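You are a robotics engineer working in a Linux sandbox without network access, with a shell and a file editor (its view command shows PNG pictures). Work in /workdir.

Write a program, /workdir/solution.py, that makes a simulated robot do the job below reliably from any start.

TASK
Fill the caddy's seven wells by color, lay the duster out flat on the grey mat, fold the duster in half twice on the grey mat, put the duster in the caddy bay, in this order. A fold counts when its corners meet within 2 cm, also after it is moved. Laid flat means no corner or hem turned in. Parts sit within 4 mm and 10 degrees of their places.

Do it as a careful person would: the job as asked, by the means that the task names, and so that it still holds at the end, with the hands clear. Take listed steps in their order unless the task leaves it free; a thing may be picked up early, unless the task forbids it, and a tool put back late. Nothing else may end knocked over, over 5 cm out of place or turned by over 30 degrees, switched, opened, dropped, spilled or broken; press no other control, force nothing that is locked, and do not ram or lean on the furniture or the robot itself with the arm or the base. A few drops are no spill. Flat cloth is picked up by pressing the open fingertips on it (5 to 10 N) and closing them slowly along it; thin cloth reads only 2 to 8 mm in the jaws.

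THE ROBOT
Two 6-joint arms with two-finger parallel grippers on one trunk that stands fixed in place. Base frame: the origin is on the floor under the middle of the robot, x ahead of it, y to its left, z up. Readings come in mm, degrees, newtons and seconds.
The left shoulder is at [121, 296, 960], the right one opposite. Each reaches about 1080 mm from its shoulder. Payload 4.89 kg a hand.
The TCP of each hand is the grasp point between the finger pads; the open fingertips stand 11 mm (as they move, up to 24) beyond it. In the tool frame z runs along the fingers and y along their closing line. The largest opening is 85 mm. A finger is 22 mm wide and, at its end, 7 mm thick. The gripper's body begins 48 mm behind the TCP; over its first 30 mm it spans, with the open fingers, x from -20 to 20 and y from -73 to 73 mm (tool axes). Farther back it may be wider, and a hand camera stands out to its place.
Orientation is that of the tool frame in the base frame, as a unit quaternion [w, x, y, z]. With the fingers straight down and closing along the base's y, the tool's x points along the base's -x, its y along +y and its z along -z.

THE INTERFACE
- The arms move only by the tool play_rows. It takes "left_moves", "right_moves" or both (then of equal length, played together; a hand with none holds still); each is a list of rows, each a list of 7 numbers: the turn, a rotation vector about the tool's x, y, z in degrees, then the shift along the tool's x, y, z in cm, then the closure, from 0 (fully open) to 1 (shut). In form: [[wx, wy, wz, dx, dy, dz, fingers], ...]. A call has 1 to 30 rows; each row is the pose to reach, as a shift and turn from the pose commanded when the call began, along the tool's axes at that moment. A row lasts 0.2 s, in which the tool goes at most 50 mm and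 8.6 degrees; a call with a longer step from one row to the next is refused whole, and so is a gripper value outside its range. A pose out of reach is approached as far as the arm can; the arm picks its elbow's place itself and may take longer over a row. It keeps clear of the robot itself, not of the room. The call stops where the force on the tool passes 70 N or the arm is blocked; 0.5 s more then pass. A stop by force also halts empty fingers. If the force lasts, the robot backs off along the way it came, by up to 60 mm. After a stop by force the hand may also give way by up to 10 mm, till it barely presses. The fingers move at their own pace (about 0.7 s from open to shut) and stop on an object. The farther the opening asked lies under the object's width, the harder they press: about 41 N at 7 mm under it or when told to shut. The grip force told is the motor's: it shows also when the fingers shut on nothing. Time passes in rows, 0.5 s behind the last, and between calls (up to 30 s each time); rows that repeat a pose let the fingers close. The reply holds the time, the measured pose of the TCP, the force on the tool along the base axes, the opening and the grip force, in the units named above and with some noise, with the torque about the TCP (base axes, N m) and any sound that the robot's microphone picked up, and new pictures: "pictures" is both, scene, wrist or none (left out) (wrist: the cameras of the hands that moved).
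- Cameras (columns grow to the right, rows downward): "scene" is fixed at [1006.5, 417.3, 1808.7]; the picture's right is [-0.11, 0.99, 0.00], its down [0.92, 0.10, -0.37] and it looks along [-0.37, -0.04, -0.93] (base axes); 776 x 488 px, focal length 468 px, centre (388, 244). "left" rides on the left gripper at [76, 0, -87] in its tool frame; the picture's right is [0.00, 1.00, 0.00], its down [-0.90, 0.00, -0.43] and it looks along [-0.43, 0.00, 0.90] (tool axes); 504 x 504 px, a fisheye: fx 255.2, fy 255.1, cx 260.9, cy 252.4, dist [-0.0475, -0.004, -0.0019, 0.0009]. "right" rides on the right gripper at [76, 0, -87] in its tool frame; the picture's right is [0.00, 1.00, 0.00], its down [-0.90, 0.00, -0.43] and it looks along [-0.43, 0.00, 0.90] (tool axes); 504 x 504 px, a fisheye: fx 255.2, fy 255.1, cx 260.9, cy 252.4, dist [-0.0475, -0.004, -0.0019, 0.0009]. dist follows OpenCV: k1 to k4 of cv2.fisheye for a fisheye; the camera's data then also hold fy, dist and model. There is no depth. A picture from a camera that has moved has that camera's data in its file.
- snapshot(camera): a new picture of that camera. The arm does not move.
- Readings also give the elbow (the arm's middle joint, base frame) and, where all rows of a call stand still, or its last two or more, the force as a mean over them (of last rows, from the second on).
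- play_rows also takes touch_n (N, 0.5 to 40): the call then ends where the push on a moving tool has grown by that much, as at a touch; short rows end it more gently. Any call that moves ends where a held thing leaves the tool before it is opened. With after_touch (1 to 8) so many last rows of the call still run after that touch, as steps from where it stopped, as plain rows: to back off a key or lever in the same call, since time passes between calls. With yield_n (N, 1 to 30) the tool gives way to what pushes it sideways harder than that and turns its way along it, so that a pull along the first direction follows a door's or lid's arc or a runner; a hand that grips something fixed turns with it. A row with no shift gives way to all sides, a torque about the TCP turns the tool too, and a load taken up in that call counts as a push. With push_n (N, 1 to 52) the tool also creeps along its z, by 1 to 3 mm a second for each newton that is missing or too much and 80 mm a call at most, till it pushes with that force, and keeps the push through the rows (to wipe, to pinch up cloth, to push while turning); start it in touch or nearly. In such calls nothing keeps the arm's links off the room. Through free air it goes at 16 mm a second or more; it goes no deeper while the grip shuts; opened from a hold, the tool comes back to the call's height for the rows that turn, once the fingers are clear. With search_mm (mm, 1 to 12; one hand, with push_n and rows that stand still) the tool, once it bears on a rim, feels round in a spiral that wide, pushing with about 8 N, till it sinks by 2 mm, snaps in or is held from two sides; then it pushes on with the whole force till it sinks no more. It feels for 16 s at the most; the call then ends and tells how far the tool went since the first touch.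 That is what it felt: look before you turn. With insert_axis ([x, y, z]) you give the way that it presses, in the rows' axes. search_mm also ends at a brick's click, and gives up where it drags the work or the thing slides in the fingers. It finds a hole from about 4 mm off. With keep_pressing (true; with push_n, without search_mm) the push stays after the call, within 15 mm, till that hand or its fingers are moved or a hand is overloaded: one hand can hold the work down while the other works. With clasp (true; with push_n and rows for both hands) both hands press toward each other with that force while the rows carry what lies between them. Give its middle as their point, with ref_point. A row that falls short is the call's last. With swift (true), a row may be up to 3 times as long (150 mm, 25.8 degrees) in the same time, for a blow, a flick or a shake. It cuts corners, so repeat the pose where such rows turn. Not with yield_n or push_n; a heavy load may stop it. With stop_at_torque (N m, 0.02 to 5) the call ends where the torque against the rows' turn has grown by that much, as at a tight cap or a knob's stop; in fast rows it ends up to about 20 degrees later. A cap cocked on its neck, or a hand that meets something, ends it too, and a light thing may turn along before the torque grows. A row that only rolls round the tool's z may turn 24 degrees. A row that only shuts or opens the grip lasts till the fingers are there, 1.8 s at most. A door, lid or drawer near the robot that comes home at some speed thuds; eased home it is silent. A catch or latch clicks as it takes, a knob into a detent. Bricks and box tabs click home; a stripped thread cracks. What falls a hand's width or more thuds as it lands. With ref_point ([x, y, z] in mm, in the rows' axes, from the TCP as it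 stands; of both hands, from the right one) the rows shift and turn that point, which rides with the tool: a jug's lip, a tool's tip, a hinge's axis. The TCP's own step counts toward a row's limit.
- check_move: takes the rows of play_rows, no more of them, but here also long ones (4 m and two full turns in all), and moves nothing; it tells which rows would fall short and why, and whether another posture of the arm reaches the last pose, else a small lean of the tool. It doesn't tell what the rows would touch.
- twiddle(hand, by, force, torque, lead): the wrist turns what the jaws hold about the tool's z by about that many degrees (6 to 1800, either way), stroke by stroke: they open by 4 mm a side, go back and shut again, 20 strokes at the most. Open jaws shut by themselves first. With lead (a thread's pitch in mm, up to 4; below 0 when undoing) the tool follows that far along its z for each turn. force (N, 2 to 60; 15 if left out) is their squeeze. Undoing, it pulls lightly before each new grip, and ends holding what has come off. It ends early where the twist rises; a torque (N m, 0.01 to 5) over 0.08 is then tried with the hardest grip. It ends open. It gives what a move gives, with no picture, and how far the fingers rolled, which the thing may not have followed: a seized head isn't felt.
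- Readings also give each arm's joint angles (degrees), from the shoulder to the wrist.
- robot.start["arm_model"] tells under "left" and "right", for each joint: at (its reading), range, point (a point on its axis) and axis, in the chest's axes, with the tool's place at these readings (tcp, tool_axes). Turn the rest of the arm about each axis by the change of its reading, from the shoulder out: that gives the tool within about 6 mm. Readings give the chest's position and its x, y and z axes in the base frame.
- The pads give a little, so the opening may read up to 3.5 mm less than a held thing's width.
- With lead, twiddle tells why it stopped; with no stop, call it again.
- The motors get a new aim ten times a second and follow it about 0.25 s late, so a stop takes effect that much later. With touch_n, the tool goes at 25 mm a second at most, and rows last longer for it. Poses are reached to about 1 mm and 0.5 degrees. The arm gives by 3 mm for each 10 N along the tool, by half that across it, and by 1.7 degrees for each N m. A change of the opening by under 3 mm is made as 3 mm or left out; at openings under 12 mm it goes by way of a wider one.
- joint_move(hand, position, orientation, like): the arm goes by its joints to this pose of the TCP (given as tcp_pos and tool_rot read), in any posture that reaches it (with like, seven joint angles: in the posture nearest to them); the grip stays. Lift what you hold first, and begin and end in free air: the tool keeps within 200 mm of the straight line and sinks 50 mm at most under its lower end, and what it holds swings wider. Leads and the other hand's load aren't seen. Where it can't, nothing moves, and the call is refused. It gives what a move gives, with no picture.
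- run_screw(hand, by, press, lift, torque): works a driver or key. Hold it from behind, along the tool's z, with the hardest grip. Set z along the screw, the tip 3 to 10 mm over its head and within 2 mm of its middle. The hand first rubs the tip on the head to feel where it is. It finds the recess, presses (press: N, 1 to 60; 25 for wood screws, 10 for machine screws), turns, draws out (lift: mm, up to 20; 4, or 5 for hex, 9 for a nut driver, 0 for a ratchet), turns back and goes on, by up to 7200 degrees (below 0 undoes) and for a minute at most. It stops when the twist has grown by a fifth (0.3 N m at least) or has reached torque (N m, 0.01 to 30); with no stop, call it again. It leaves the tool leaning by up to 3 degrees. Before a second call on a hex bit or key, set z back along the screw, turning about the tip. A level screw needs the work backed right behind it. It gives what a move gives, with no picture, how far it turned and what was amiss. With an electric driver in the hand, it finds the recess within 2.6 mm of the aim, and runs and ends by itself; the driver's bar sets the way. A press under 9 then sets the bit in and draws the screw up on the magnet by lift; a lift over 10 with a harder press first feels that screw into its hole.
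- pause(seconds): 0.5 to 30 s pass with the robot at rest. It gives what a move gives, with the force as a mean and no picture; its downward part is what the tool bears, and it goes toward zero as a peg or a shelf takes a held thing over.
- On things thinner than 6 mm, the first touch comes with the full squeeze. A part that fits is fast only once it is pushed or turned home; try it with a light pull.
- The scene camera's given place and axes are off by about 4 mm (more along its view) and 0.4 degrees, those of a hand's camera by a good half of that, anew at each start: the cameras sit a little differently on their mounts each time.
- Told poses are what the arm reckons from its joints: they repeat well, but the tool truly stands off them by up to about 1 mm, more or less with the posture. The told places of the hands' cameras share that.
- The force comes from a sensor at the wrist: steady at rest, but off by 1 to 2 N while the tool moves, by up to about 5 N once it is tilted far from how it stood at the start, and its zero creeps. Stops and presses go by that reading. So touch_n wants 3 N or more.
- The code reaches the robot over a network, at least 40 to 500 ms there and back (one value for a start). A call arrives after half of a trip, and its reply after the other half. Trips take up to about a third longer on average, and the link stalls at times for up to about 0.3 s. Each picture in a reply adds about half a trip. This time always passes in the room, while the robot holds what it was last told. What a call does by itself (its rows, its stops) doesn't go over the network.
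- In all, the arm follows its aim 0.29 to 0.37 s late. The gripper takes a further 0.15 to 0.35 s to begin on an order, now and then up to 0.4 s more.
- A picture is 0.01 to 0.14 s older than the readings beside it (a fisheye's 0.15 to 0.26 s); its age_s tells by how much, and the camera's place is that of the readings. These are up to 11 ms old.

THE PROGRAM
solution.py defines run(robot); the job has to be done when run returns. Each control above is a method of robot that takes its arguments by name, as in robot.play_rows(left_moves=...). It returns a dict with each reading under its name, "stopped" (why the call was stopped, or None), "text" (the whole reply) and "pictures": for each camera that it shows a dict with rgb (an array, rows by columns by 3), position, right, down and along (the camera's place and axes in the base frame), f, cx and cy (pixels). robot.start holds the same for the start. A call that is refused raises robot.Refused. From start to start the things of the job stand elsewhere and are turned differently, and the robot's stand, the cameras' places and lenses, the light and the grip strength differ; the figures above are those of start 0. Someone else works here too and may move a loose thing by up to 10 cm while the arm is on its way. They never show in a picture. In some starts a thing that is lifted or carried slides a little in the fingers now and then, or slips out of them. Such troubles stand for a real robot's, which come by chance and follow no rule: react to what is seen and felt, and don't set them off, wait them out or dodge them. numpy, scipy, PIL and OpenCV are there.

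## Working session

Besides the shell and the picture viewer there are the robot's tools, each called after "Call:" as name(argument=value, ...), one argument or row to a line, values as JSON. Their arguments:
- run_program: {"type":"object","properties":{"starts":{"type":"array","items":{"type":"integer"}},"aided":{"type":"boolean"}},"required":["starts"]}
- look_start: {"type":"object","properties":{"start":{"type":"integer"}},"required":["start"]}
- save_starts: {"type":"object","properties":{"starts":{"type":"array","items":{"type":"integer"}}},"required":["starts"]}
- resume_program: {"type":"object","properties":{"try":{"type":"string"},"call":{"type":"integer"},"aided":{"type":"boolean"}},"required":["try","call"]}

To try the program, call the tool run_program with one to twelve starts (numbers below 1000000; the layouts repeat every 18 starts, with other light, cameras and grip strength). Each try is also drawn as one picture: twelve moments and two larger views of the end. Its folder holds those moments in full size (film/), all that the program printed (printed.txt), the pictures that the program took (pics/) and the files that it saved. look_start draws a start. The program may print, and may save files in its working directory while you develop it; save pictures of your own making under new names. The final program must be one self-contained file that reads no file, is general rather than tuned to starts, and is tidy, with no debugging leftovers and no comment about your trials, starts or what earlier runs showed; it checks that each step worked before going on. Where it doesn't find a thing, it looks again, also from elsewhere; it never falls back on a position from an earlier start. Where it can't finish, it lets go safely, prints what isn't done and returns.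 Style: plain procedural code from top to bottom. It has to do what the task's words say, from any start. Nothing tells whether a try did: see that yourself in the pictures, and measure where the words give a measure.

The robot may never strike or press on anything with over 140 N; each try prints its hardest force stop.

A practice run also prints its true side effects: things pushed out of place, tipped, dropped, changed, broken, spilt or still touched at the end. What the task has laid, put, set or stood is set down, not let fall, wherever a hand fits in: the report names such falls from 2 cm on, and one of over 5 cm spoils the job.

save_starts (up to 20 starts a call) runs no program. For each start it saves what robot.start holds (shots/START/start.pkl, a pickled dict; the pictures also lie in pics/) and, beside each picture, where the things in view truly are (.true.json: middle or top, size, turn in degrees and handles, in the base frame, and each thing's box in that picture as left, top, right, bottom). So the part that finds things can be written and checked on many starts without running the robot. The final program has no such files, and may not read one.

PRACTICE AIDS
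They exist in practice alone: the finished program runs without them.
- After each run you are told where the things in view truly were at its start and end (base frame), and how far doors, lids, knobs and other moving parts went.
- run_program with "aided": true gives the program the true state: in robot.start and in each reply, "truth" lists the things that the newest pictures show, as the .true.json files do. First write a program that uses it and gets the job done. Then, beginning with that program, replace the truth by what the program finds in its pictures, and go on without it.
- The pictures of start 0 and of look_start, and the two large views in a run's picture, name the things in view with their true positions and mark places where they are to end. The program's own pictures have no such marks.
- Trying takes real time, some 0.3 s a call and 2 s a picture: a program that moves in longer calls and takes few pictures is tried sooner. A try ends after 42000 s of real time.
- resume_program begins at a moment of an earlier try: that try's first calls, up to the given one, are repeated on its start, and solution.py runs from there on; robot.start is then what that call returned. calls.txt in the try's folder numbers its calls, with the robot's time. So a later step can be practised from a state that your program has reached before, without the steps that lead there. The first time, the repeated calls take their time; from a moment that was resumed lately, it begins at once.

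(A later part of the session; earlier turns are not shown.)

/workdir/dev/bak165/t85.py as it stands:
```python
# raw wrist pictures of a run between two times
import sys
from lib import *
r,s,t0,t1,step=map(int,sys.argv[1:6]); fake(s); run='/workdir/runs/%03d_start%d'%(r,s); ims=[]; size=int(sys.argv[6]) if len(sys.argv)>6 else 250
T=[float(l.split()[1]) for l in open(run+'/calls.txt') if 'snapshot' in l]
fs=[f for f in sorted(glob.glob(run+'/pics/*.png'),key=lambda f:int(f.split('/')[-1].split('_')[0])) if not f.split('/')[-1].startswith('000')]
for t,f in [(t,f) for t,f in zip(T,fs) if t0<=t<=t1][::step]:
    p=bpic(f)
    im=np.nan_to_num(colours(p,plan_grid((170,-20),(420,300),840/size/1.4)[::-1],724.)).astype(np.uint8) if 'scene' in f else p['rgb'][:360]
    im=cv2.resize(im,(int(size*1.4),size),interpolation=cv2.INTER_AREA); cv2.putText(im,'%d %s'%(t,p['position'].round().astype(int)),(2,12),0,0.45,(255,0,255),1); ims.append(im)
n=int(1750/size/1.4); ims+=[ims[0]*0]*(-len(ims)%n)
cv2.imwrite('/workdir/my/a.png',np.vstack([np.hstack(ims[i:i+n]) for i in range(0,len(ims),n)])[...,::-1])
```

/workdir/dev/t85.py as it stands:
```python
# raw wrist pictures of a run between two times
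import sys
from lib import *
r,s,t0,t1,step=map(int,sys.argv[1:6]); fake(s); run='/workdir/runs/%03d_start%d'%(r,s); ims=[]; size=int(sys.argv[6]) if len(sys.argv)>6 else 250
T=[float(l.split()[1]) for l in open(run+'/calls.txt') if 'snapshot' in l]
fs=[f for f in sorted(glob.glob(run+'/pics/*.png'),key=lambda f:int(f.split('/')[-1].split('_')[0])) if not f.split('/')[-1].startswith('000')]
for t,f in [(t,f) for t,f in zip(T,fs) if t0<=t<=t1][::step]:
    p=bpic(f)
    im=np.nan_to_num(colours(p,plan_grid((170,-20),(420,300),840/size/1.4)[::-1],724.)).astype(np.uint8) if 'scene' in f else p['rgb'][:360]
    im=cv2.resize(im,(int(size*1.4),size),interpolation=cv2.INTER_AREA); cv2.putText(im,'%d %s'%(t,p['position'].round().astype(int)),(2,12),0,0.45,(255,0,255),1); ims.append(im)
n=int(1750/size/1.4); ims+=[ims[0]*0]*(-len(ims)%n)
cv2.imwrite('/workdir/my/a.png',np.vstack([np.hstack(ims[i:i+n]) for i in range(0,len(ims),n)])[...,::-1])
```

```bash
cd /workdir/dev; cat > t101.py <<'E'
import sys
from lib import *
r=int(sys.argv[1])
for run in sorted(glob.glob('/workdir/runs/%03d_start*'%r)):
    T=[float(l.split()[1]) for l in open(run+'/calls.txt') if 'snapshot' in l]
    fs=[f for f in sorted(glob.glob(run+'/pics/*.png'),key=lambda f:int(f.split('/')[-1].split('_')[0])) if not f.split('/')[-1].startswith('000')]
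    print(run[-3:],' '.join('%d%s'%(t,'S' if 'scene' in f else '') for t,f in zip(T,fs) if t<420))
E
python3 t101.py 168; cat parts.py
```

```text
280 0S 10 17 20 23 27 32 44 57 69 83 94 108 121 134 146 160 173 187 200 214 219 239S 243 270S 281 283 311S 323 324 351S 361 363 407S 419
281 0S 6 13 15 17 20 24 35 48 57 68 80 91 101 112 122 134 143 154 163 174 178 195S 201 225S 234 235 270S 279 280 345S 370S 378
282 0S 8 15 17 19 23 27 36 48 59 72 82 95 105 116 126 140 150 189 200 210 215 230S 235 258S 270 272 335S 342 391S 398 401 408S 418 419
283 0S 7 13 15 18 21 26 36 49 60 72 81 93 103 123 134 146 157 167 178 197 202 219S 225 250S 259 260 332S 341 386S 394 397
284 0S 8 14 16 19 22 26 35 46 57 71 81 94 105 116 126 137 148 159 170 181 186 202S 206 237S 247 248 312S 321 322 385S 395 396
285 0S 11 17 19 22 26 30 42 54 64 136 139 152 162 166 171 183 194 207 220 231 242 255 266 286 298 310 315 330S 335 364S 373 375
286 0S 8 15 18 20 24 28 38 52 63 74 85 105 115 129 140 153 163 176 189 192 202 213 225 230 250S 255 281S 288 322S 332 334 373S 383 385
287 0S 8 16 19 22 27 32 36 48 62 74 88 102 116 131 146 159 176 188 203 211 222 235 241 261S 270 297S 308 310 355S 364 400S 411 413
288 0S 6 13 15 17 20 25 36 48 58 70 80 92 106 111 131 143 146 168 179 190 201 213 239 267 279 290 320 351 363 382 386 403S 411
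289 0S 10 17 20 23 27 33 45 59 72 85 97 110 122 136 149 163 176 191 203 216 222 243S 248 280S 291 293 332S 344 346
290 0S 7 14 16 18 22 26 36 48 59 70 81 93 104 116 127 140 150 162 172 184 189 206S 212 241S 252 253 325S 333 391S 399 402
291 0S 9 15 18 21 25 29 40 53 64 79 90 101 113 125 137 149 161 184 196 209 214 233S 238 266S 277 278 346S 353 407S 414 418


# ---------------------------------------------------------------- the caddy

POT, STICK = 19.5, 9.5                     # radii
PART_HEIGHT = {POT: 52.0, STICK: 50.0}
DECK, RIM, WELL_FLOOR = 740.0, 745.0, 726.0
WELLS = [(POT, np.array([x, 41.0])) for x in (-68.0, 0.0, 68.0)] + [(STICK, np.array([x, -23.0])) for x in (-75.0, -25.0, 25.0, 75.0)]
LABELS = np.array([spot - [0.0, 32.3 if radius == POT else 23.0] for radius, spot in WELLS])
DECK_HALF = np.array([99.0, 68.0])
BAY_HALF = 93.0
BAY = np.array([0.0, -154.0])              # places on the caddy are told from the middle of its deck
LIFT = 64.0                                # carries a part over the others
FREE_SPOT = np.array([60.0, -60.0])        # on the mat, in easy reach


def on_caddy(spot):
    centre, yaw = S['caddy']
    return centre + spot @ axes(yaw)


def over_caddy(places, spare=0.0):
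    centre, yaw = S['caddy']
    local = (places - centre) @ axes(yaw).T
    return (abs(local[..., 0]) < DECK_HALF[0] + spare) & (local[..., 1] < DECK_HALF[1] + spare) & (local[..., 1] > BAY[1] - DECK_HALF[0] - spare)


def near_wells(spare):
    grid = plan_grid((0, 0), DECK_HALF, 2.5)
    return np.any([dist(grid, spot) < radius + spare for radius, spot in WELLS], axis=0)


def find_caddy(pic, centre, half):
    """Score, middle and turn of the deck: by its empty wells at first, later by its labels and grain."""
    grid = plan_grid(centre, half, 2.5)
    pattern = S.get('deck', contrast(np.where(near_wells(0.5), 25.0, 120.0)[..., None], 5.0))
    field = contrast(colours(pic, grid, DECK), 5.0)
    yaw = best_match(field, grid, pattern, np.arange(0, 360, 5))[2]
    return best_match(field, grid, pattern, yaw + np.arange(-4, 5))


def sight_caddy(hand):
    """Finds the caddy with the hand's camera, looking round its last known place."""
    for shift in [(0.0, 0.0), (-60.0, 0.0), (0.0, 80.0), (0.0, -80.0), (-160.0, 0.0)]:
        spot = S['caddy'][0] + shift
        pic = look_from(hand, spot, 1000.0)
        score, centre, yaw = find_caddy(without_hand(pic), spot, (240.0, 240.0))
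        log('sight_caddy', round(score, 2), centre, yaw) #DBG
        if score > 0.4:
            S['caddy'] = centre, yaw
            if dist(centre, spot) < 75.0:
                return pic
    raise Trouble('the caddy is not to be seen')


def read_caddy(hand):
    """Measures the empty deck, corrects the camera's place along its view by the deck's size, and reads the labels' colours."""
    for attempt in range(6):
        pic = sight_caddy(hand)
        rings = [fit_ring(pic, on_caddy(spot), DECK, radius + 0.5, 5.0) for radius, spot in WELLS]
        good = [(ring[0], spot) for ring, (_, spot) in zip(rings, WELLS) if ring[2] > 0.65]
        if len(good) < 4:
            S['caddy'] = S['caddy'][0] + 30.0 * heading(120.0 * attempt), S['caddy'][1]
            continue
        seen, drawn = (np.array([complex(*g[k]) for g in good]) for k in (0, 1))
        scale, shift = np.polyfit(drawn, seen, 1)
        S['caddy'] = centre, yaw = np.array([shift.real, shift.imag]), np.degrees(np.angle(scale))
        too_high = (pic['position'][2] - DECK) * (1.0 - 1.0 / abs(scale))
        S['lens_shift'][hand][2] -= too_high / pic['along'][2]
        log('read_caddy', len(good), centre, round(yaw, 2), round(too_high, 1)) #DBG
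        if abs(too_high) < 1.0:
            break
    else:
        raise Trouble('the wells are not to be made out')
    S['deck'] = contrast(colours(pic, plan_grid(centre, DECK_HALF, 2.5, yaw), DECK), 5.0) * ~near_wells(7.0)
    borders = plan_grid((0, 0), (18.0, 6.5), 0.5)[[0, 1, -2, -1]]
    S['labels'] = [tone(np.nanmedian(colours(pic, on_caddy(spot + borders), DECK), axis=(0, 1))) for spot in LABELS]
    log('labels', (np.exp(S['labels']) - 25).round().astype(int).tolist()) #DBG


def label_gap(tones, k):
    return 1.5 * np.percentile(colour_gap(tones, S['labels'][k], 0.17), 35)


def matches(tones, k, allowance, ruled_out=()):
    """Whether some tones are those of well k's label rather than of another well of its size."""
    gaps = [label_gap(tones, j) if well[0] == WELLS[k][0] and j not in ruled_out else np.inf for j, well in enumerate(WELLS)]
    log('  colour', k, np.round(gaps, 2)) #DBG
    return gaps[k] <= min(gaps) + allowance and gaps[k] < 0.6


def top_tones(pic, xy, z, radius):
    return np.nan_to_num(tone(colours(pic, plan_grid(xy, (radius / 2, radius / 2), 1.0), z)))


def unfilled_wells(hand):
    pic = sight_caddy(hand)
    return {k for k, (radius, spot) in enumerate(WELLS)
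            if not matches(top_tones(pic, on_caddy(spot), WELL_FLOOR + PART_HEIGHT[radius], radius), k, 0.15)}


# ---------------------------------------------------------------- finding the parts

def outline(pic, centre, axis, radius):
    """Points just inside and just outside a part's outline, as the camera casts it on the level of its middle."""
    side = unit(np.cross(axis, [0.3, 0.5, 0.8]))
    ring = radius * heading(np.arange(0.0, 360.0, 15.0)).T @ [side, np.cross(axis, side)]
    rays = centre - pic['position'] + np.concatenate([ring + axis * PART_HEIGHT[radius] / 2, ring - axis * PART_HEIGHT[radius] / 2])
    cast = rays[:, :2] / rays[:, 2:] * (centre - pic['position'])[2] + (pic['position'] - centre)[:2]
    hull = cv2.convexHull(np.float32(cast))[:, 0]
    hull = np.vstack([hull, hull[:1]])
    arc = np.r_[0.0, np.cumsum(dist(hull[1:], hull[:-1]))]
    points = np.column_stack([np.interp(np.arange(32) / 32 * arc[-1], arc, c) for c in hull.T])
    outward = (np.roll(points, -1, 0) - np.roll(points, 1, 0))[:, ::-1] * [1.0, -1.0]
    outward /= np.linalg.norm(outward, axis=1, keepdims=True)
    return np.concatenate([points - 3.0 * outward, points + 2.2 * outward, 0.4 * points[::2]])


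def outline_fit(pic, spots, z, axis, radius):
    """How well a part's outline follows edges of the picture at each of some close places, and the tones inside it."""
    seen = tone(colours(pic, spots[:, None] + outline(pic, at(spots.mean(0), z), axis, radius), z))
    inner, outer = seen[:, :32], seen[:, 32:64]
    along = sum(np.minimum(colour_gap(side, np.roll(side, 1, 1)), colour_gap(side, np.roll(side, -1, 1))) for side in (inner, outer))
    edges = np.nan_to_num(np.maximum(colour_gap(inner, outer) - along, 0.0))
    return np.tanh(edges / 0.12).mean(1), np.nan_to_num(np.concatenate([inner, seen[:, 64:]], 1))


def cloth_like(pic, xy, z):
    """Whether a place and much of what is round it are as yellow as the duster, whose folds can pass for parts."""
    yellow = yellowness(colours(pic, plan_grid(xy, (30.0, 30.0), 3.0), z)) > 0.36
    return yellow[9:12, 9:12].mean() > 0.5 and yellow.mean() > 0.4


def find_parts(pic, centre, half, radius, lying, before=None):
    """Likely parts of one size in a stretch of the bench: fit, place, tones and the bearing of a lying one.
    What looks the same in an earlier picture counts for less."""
    z = TABLE + (radius if lying else PART_HEIGHT[radius] / 2)
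    axis = lambda yaw: at(heading(yaw), 0.0) if lying else UP
    found = []
    for tile in plan_grid(centre, half, 39.0).reshape(-1, 2):
        spots = plan_grid(tile, (18.0, 18.0), 3.0).reshape(-1, 2)
        for yaw in range(0, 180, 15) if lying else [0]:
            fit = outline_fit(pic, spots, z, axis(yaw), radius)[0]
            found.append((fit.max(), spots[fit.argmax()], yaw))
    parts = []
    for rough, spot, yaw in sorted(found, key=lambda f: -f[0]):
        if rough > 0.4 and (spot < WALLS - radius + 8.0).all() and all(dist(spot, part[1]) > 1.5 * radius for part in parts):
            spots = plan_grid(spot, (4.0, 4.0), 1.0).reshape(-1, 2)
            fits = [(*outline_fit(pic, spots, z, axis(a), radius), a) for a in (yaw + np.arange(-10, 11, 2.5) if lying else [0])]
            fit, own, yaw = max(fits, key=lambda f: f[0].max())
            best = fit.argmax()
            stale = before is not None and np.median(abs(outline_fit(before, spots, z, axis(yaw), radius)[1] - own)[best].max(1)) < 0.1
            parts.append((float(fit[best]) - 0.4 * stale - 0.33 * cloth_like(pic, spot, z), spots[best], own[best], yaw))
    return [part for part in parts if dist(on_caddy(LABELS), part[1]).min() > 12.0]


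def place_parts(pic, spot, wanted, lost, before, duds, doubt):
    """The likeliest place of each wanted part in a picture of the bench, and whether it has fallen over.
    A fallen or lost one has to fit better by `doubt`, and a place counts for less each time it was tried in vain."""
    taken = [on_caddy(well) for k, (_, well) in enumerate(WELLS) if k not in wanted]
    seen = []
    for radius in {WELLS[k][0] for k in wanted}:
        seen += [(radius, False, *part) for part in find_parts(pic, spot, (280.0, 240.0), radius, False) if not over_caddy(part[1])]
        if before:
            seen += [(radius, True, fit - 0.2 * over_caddy(xy), xy, own, yaw)
                     for fit, xy, own, yaw in find_parts(pic, spot, (240.0, 200.0), radius, True, before)
                     if all(dist(xy, well) > 22.0 for well in taken)]
    tries = lambda k, xy: sum(j == k and dist(xy, dud) < 20.0 for j, dud in duds)
    cost = np.array([[label_gap(own, k) - fit + doubt * (fallen or k in lost) + 0.15 * tries(k, xy) if radius == WELLS[k][0] else 9.0
                      for radius, fallen, fit, xy, own, _ in seen] + [-0.25] * len(wanted) for k in wanted])
    log('survey', len(seen), [(wanted[i], '|_'[seen[j][1]], seen[j][3].round().astype(int).tolist(), round(cost[i, j], 2), round(min([c for c, s in zip(cost[i], seen) if dist(s[3], seen[j][3]) > 30] + [0]), 2)) for i, j in zip(*linear_sum_assignment(cost)) if j < len(seen)]) #DBG
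    return {wanted[i]: (seen[j][3], seen[j][1]) for i, j in zip(*linear_sum_assignment(cost)) if j < len(seen)}


def see_part(pic, k, xy, seated=()):
    """Part k from close above: its place and, if it lies on its side, its bearing. None if it isn't there.
    One that stands on the bench is none of the seated ones, however much shade makes it look like them."""
    radius = WELLS[k][0]
    top = TABLE + PART_HEIGHT[radius]
    spots = plan_grid(xy, (14.0, 14.0), 1.0).reshape(-1, 2)
    middle, size, clear = fit_ring(pic, spots[outline_fit(pic, spots, (TABLE + top) / 2, UP, radius)[0].argmax()], top, radius - 0.4, 2.5)
    clear -= 0.33 * cloth_like(pic, middle, top)
    log(' close', middle, round(size, 1), round(clear, 2)) #DBG
    stands = (clear > 0.55 and abs(size - radius + 0.4) < 1.3
              and matches(top_tones(pic, middle, top, radius), k, 0.05, () if over_caddy(middle) else seated))
    if not (stands and clear > 0.75):
        for fit, place, own, yaw in sorted(find_parts(pic, xy, (0.0, 0.0), radius, True), key=lambda part: -part[0]):
            log(' lying', round(fit, 2), place, yaw) #DBG
            if fit > 0.6 + 0.2 * over_caddy(place) and matches(own, k, 0.1):
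                return place, yaw
    return (middle, None) if stands else None


# ---------------------------------------------------------------- handling the parts

def holding_pose(xy, top, R):
    """The TCP's place where the pads hold an upright part just under its top."""
    return at(xy, top - 8.0) - 10.0 * R[:, 2]


def finger_room(xy, yaw, half_width, others):
    """Least gap between the opened fingers at a part and its neighbours."""
    gap = 99.0
    for spot, size in others:
        along, across = axes(yaw) @ (spot - xy)
        gap = min(gap, np.hypot(along - np.clip(along, -24.0, 12.0), max(abs(abs(across) - half_width - 13.0) - 5.0, 0.0)) - size)
    return gap


def grip_cost(free, gap):
    return max(0.0, 20.0 - free) + 100 * (free < 0) + 3 * max(0.0, 8.0 - gap) + 50 * (gap < 1)


def plan_carry(hand, k, xy, others, tilts=(35.0, 27.0, 43.0), sides=(True, False)):
    """Headings of the tool at the part and at its well, and the tilt that it keeps between them."""
    radius, well = WELLS[k][0], on_caddy(WELLS[k][1])
    plans = []
    for tilt in tilts:
        best = {}
        for at_well, spot in enumerate((xy, well)):
            for yaw in np.arange(0.0, 360.0, 6.0):
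                R = reach_rot(yaw, tilt)
                p = holding_pose(spot, TABLE + PART_HEIGHT[radius], R)
                spare, roll, _ = posture(hand, p, R)
                free = min(margin(hand, p + shift, R) for shift in (0.0 * UP, LIFT * UP - at_well * at(3 * radius * heading(yaw), 0.0)))
                gap = 99.0 if at_well else finger_room(xy, yaw, radius, others)
                cost = abs(abs(roll) - 140.0) / 10 + grip_cost(min(free, 570.0 - spare), gap)
                best[at_well, roll > 0] = min(best.get((at_well, roll > 0), (np.inf, 0.0)), (cost, yaw))
        for side in sides:
            (pick_cost, pick_yaw), (well_cost, well_yaw) = best[0, side], best[1, side]
            plans.append((pick_cost + well_cost + abs(tilt - 35.0) / 2 + 6 * (not side), pick_yaw, well_yaw, tilt))
    log(' plan', k, np.round(min(plans), 1)) #DBG
    return min(plans)[1:]


def holds(hand, size):
    return S['opening'][hand] == 0.0 and abs(width(hand) - size) < 5.0


def take(hand, size):
    """Shuts the fingers, and opens them again unless they meet a thing of this size."""
    opening = S['opening'][hand]
    move(hand, (None, None, 0.0))
    if not holds(hand, size):
        move(hand, (None, None, opening))


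def set_down(hand, p, R, opening):
    """Lowers what the hand holds till it bears, lets go and rises."""
    move(hand, (at(p, pose(hand)[0][2]), R), (p + 22.0 * UP, R), speed=120.0)
    move(hand, (p - 6.0 * UP, R, None, 8), touch_n=4.0)
    move(hand, (None, None, opening, 4))
    move(hand, (p + LIFT * UP, R), speed=110.0)


def pick_part(hand, radius, xy, R):
    """Grips the standing part under the hand and lifts it over the others."""
    p = holding_pose(xy, TABLE + PART_HEIGHT[radius], R)
    move(hand, (p + 34.0 * UP, R, 2 * radius + 16.0))
    if move(hand, (p, R), touch_n=6.0):
        take(hand, 2 * radius)
    move(hand, (p + LIFT * UP, R), speed=110.0)
    return holds(hand, 2 * radius)


def sight_well(hand, k, yaw, R):
    """Brings the held part up to well k and measures the well's middle; None if it isn't where it was."""
    radius, spot = WELLS[k]
    travel(hand, holding_pose(on_caddy(spot) - (10.0 + 2.6 * radius) * heading(yaw), TABLE + PART_HEIGHT[radius], R) + LIFT * UP, R, speed=160.0)
    if not holds(hand, 2 * radius):
        return None
    well, size, clear = fit_ring(look(hand), on_caddy(spot), DECK, radius + 0.4, 5.0)
    log(' well', well - on_caddy(spot), round(size, 2), round(clear, 2)) #DBG
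    if clear < 0.65 or abs(size - radius - 0.3) > 1.0:
        return None
    S['caddy'] = well - spot @ axes(S['caddy'][1]), S['caddy'][1]
    return well


def seat_part(hand, radius, well, yaw, R):
    """Lowers the held part into a well, trying round the aim where it meets the rim."""
    for shift in [(0.0, 0.0)] + [r * heading(yaw + a) for r in (1.2, 2.4) for a in (0, 180, 60, 240, 120, 300)]:
        p = holding_pose(well + shift, TABLE + PART_HEIGHT[radius], R)
        height = pose(hand)[0][2]
        move(hand, (at(p, height), R), (at(p, min(height, p[2] + RIM - TABLE + 12.0)), R), (None, None, None, 2), speed=120.0)
        if not holds(hand, 2 * radius):
            return False
        move(hand, (p + 2.0 * UP, R, None, 10), touch_n=4.0)
        foot = pose(hand)[0][2] - p[2] + TABLE
        log(' peck', np.round(shift, 1), round(foot, 1), width(hand)) #DBG
        if foot < RIM - 7.0 and holds(hand, 2 * radius):
            move(hand, (None, None, 2 * radius + 14.0, 3))
            move(hand, (p + LIFT * UP, R), speed=110.0)
            return True
        move(hand, (pose(hand)[0] + 6.0 * UP, R))
    move(hand, (p + LIFT * UP, R), speed=110.0)
    return False


def lying_pose(xy, level, R, opening):
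    """The TCP's place with the lowest corner of the pads just above the bench under a lying part."""
    corner = finger_length(opening) * R[:, 2] - 11.0 * np.clip(2.0 * R[2, 0], -1.0, 1.0) * R[:, 0]
    return at(xy - corner[:2], level + 1.5 - finger_length(opening) * R[2, 2] + 11.0 * abs(R[2, 0]))


def grip_lying(hand, xy, R, size, spare):
    """Feels down to whatever a lying part rests on, grips the part and lifts it."""
    p = lying_pose(xy, TABLE, R, size)
    travel(hand, p + 75.0 * UP, R, size + spare)
    move(hand, (p + 50.0 * UP, R))
    move(hand, (p - 8.0 * UP, R, None, 12), touch_n=4.0)
    move(hand, (pose(hand)[0] + 3.0 * UP, R))
    take(hand, size)
    move(hand, (pose(hand)[0] + 60.0 * UP, R), speed=100.0)
    return holds(hand, size)


def lid_end(pic, xy, yaw):
    """+1 if a lying pot's lid, which is wider than its body, points along `yaw`, else -1."""
    widths = []
    for end in (1.0, -1.0):
        grid = plan_grid(xy + 20.0 * end * heading(yaw), (2.5, POT + 5.0), 0.25, yaw)
        profile = np.nan_to_num(np.sqrt(colours(pic, grid, MAT_TOP + POT))).mean(1)
        edge = np.linalg.norm(profile[6:] - profile[:-6], axis=1)
        widths.append(len(edge) - 40 + edge[-40:].argmax() - edge[:40].argmax())
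    log(' lid', np.array(widths) / 4) #DBG
    return 1.0 if widths[0] >= widths[1] else -1.0


def plan_lying_grip(hand, radius, xy, yaw, others):
    """Turn from the part's bearing, tilt and width of a grip that fits beside the neighbours: across the part or by its ends."""
    if not over_caddy(xy):
        rim = plan_grid(on_caddy(BAY * 0.6), (100.0, 160.0), 10.0, S['caddy'][1])
        others = others + [(spot, 2.0) for spot in np.concatenate([rim[0], rim[-1], rim[:, 0], rim[:, -1]]) if dist(spot, xy) < 90.0]
    grips = []
    for square in (0.0, 90.0, 180.0, 270.0):
        size = PART_HEIGHT[radius] if square % 180 else 2 * radius
        for askew in (0.0, 12.0, -12.0, 22.0, -22.0):
            gap = finger_room(xy, yaw + square + askew, size / 2 + abs(askew) / 4, others)
            for tilt in np.arange(-24.0, 43.0, 6.0):
                R = reach_rot(yaw + square + askew, tilt)
                p = lying_pose(xy, TABLE, R, size)
                free = min(margin(hand, p, R), margin(hand, p + 75.0 * UP, R))
                grips.append((grip_cost(free, gap) + abs(tilt) / 4 + abs(askew) / 2 + size / 8, square, askew, tilt, size))
    log(' lying grip', np.round(min(grips), 1)) #DBG
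    return min(grips)[1:]


def stand_up(hand, k, xy, yaw, fell_from, others):
    """Takes a fallen part to the mat and stands it up there; tells its place, or None if the fingers lost it."""
    radius, top_end = WELLS[k][0], np.sign(heading(yaw) @ (xy - fell_from) + 1e-6)
    square, askew, tilt, size = plan_lying_grip(hand, radius, xy, yaw, others)
    if not grip_lying(hand, xy, reach_rot(yaw + square + askew, tilt), size, 14.0 + abs(askew) / 2):
        return None
    spot, across = FREE_SPOT, bearing(FREE_SPOT - shoulder(hand)[:2]) - 100.0
    roll = posture(hand, *pose(hand))[1]
    turns = [(a, reach_rot(a + square, tilt)) for a in (across, across + 180.0)]
    laid, R = min(turns, key=lambda t: abs(posture(hand, at(spot, 800.0), t[1])[1] - roll) + 999 * (margin(hand, at(spot, 800.0), t[1]) < 0))
    p = lying_pose(spot, MAT_TOP, R, size)
    travel(hand, at(p, max(pose(hand)[0][2], p[2] + 60.0)), R, speed=160.0)
    if not holds(hand, size):
        return None
    set_down(hand, p, R, size + 14.0)

    pic = look_from(hand, spot, 900.0, 85.0)
    seen = see_part(pic, k, spot)
    if seen is None or seen[1] is None:
        return None
    xy, yaw = seen
    top_end = lid_end(pic, xy, yaw) if radius == POT else top_end * np.sign(heading(yaw) @ heading(laid))
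    down = yaw + 90.0 + 90.0 * top_end
    R = reach_rot(down, 45.0)
    if not grip_lying(hand, xy - 4.0 * heading(down), R, 2 * radius, 14.0):
        return None
    middle = R.T @ (at(xy, MAT_TOP + radius + 60.0) - pose(hand)[0])
    R = reach_rot(down, -45.0)
    move(hand, (at(xy, MAT_TOP + PART_HEIGHT[radius] / 2 + 45.0) - R @ middle, R, None, 14))
    if not holds(hand, 2 * radius):
        return None
    set_down(hand, at(xy, MAT_TOP + PART_HEIGHT[radius] / 2) - R @ middle, R, 2 * radius + 20.0)
    return xy


def draw_nearer(hand, radius, xy):
    """Takes a part at the end of the arm's reach with the very fingertips and sets it down nearer; tells its place, or None."""
    grip = lambda spot, yaw: (holding_pose(spot, TABLE + PART_HEIGHT[radius], reach_rot(yaw, 57.0)), reach_rot(yaw, 57.0))
    free, yaw = max((margin(hand, *grip(xy, a)), a) for a in range(0, 180, 3))
    spot, back = xy + np.clip(free + 3.0, -12.0, 0.0) * heading(yaw), -60.0 * heading(yaw)
    p, R = grip(spot, yaw)
    log(' nearer', xy, round(free, 1), yaw) #DBG
    travel(hand, p + at(back, LIFT + 20.0), R)
    move(hand, (p + LIFT * UP, R))
    if not pick_part(hand, radius, spot, R):
        return None
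    set_down(hand, *grip(spot + back, yaw), 2 * radius + 16.0)
    return xy + back


def carry_to_well(hand, k, xy, R, well_yaw, tilt):
    """Takes a standing part to its well and seats it; where that fails, the hand ends empty."""
    radius = WELLS[k][0]
    if not pick_part(hand, radius, xy, R):
        return False
    if dbg_drop(hand, k): return False #DBG
    for _ in range(3):
        well = sight_well(hand, k, well_yaw, reach_rot(well_yaw, tilt))
        if well is not None or not holds(hand, 2 * radius):
            break
        sight_caddy(hand)
        well_yaw = plan_carry(hand, k, xy, [], [tilt], [posture(hand, *pose(hand))[1] > 0])[1]
    if well is not None and seat_part(hand, radius, well, well_yaw, reach_rot(well_yaw, tilt)):
        return True
    if holds(hand, 2 * radius):
        travel(hand, holding_pose(xy, TABLE + PART_HEIGHT[radius], R) + LIFT * UP, R, speed=160.0)
        set_down(hand, holding_pose(xy, TABLE + PART_HEIGHT[radius], R), R, 2 * radius + 16.0)
    return False


def search_views(home, near):
    """Places to look over, the likeliest first, each with the doubt that a fallen part has to overcome: clear sightings come first."""
    spots = home + np.array([(0, 0), (0, -200), (-220, -200), (120, 40), (-200, 0), (160, -220), (0, 60), (-380, -180)])
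    spots = sorted(spots, key=lambda spot: dist(spot, near) + 100.0 * (dist(spot, home) > 0.0))
    return [(spot, doubt) for doubt in (0.35, 0.05) for spot in spots]


def fill_wells(hand):
    read_caddy(hand)
    wanted, places, duds, fell_from, before = set(range(len(WELLS))), {}, [], {}, None
    home = (S['caddy'][0] + [MAT_HALF[0] - 60.0, MAT_HALF[1] + 60.0]) / 2
    views = search_views(home, home)
    for _ in range(100):
        if not places:
            wanted = wanted or unfilled_wells(hand)
            if not wanted or not views:
                break
            spot, doubt = views.pop(0)
            pic = without_hand(look_from(hand, spot, 1090.0, 0.0))
            places, before = place_parts(pic, spot, sorted(wanted), fell_from, before, duds, doubt), before or pic
            continue
        k = min(places, key=lambda j: dist(places[j][0], shoulder(hand)) + 999 * places[j][1] * (1 - 2 * over_caddy(places[j][0])))
        radius, expected = WELLS[k][0], places.pop(k)[0]
        others = [(spot, 25.0 if fallen else WELLS[j][0]) for j, (spot, fallen) in places.items()]
        pick_yaw, well_yaw, tilt = plan_carry(hand, k, expected, others)
        R = reach_rot(pick_yaw, tilt)
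        travel(hand, holding_pose(expected, TABLE + PART_HEIGHT[radius], R) + LIFT * UP, R, 2 * radius + 36.0)
        seen = see_part(look(hand), k, expected, set(range(len(WELLS))) - wanted)
        if seen is None:
            duds.append((k, expected))
            continue
        xy, lying = seen
        if lying is None and posture(hand, holding_pose(xy, TABLE + PART_HEIGHT[radius], R), R)[0] > 2.0:
            dbg_part(xy, R) #DBG
            fell_from[k] = xy
            if carry_to_well(hand, k, xy, R, well_yaw, tilt):
                wanted.remove(k)
                views = search_views(home, home)
                continue
        else:
            stood = draw_nearer(hand, radius, xy) if lying is None else stand_up(hand, k, xy, lying, fell_from.get(k, xy), others)
            if stood is not None:
                places[k] = stood, False
                dbg_parts() #DBG
                continue
            duds.append((k, expected))
        log('LOST', k, pose(hand)[0], width(hand)); dbg_parts() #DBG
        places, views = {}, search_views(home, pose(hand)[0] if S['opening'][hand] == 0.0 else home)
        sight_caddy(hand)
    if wanted:
        raise Trouble('%d of the wells are not filled' % len(wanted))
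```

```bash
cd /workdir/dev; python3 t85.py 168 288 100 390 1 155; cp /workdir/my/a.png /workdir/my/b1.png; python3 t85.py 168 285 50 185 1 155; cp /workdir/my/a.png /workdir/my/b2.png; python3 t85.py 168 286 160 232 1 155; cp /workdir/my/a.png /workdir/my/b3.png; python3 t85.py 168 287 170 245 1 155; cp /workdir/my/a.png /workdir/my/b4.png; python3 -c "
import cv2,numpy as np
cv2.imwrite('/workdir/my/a.png',np.vstack([cv2.imread('/workdir/my/b%d.png'%i) for i in (1,2,3,4)]))"
```

```text
(no output)
```

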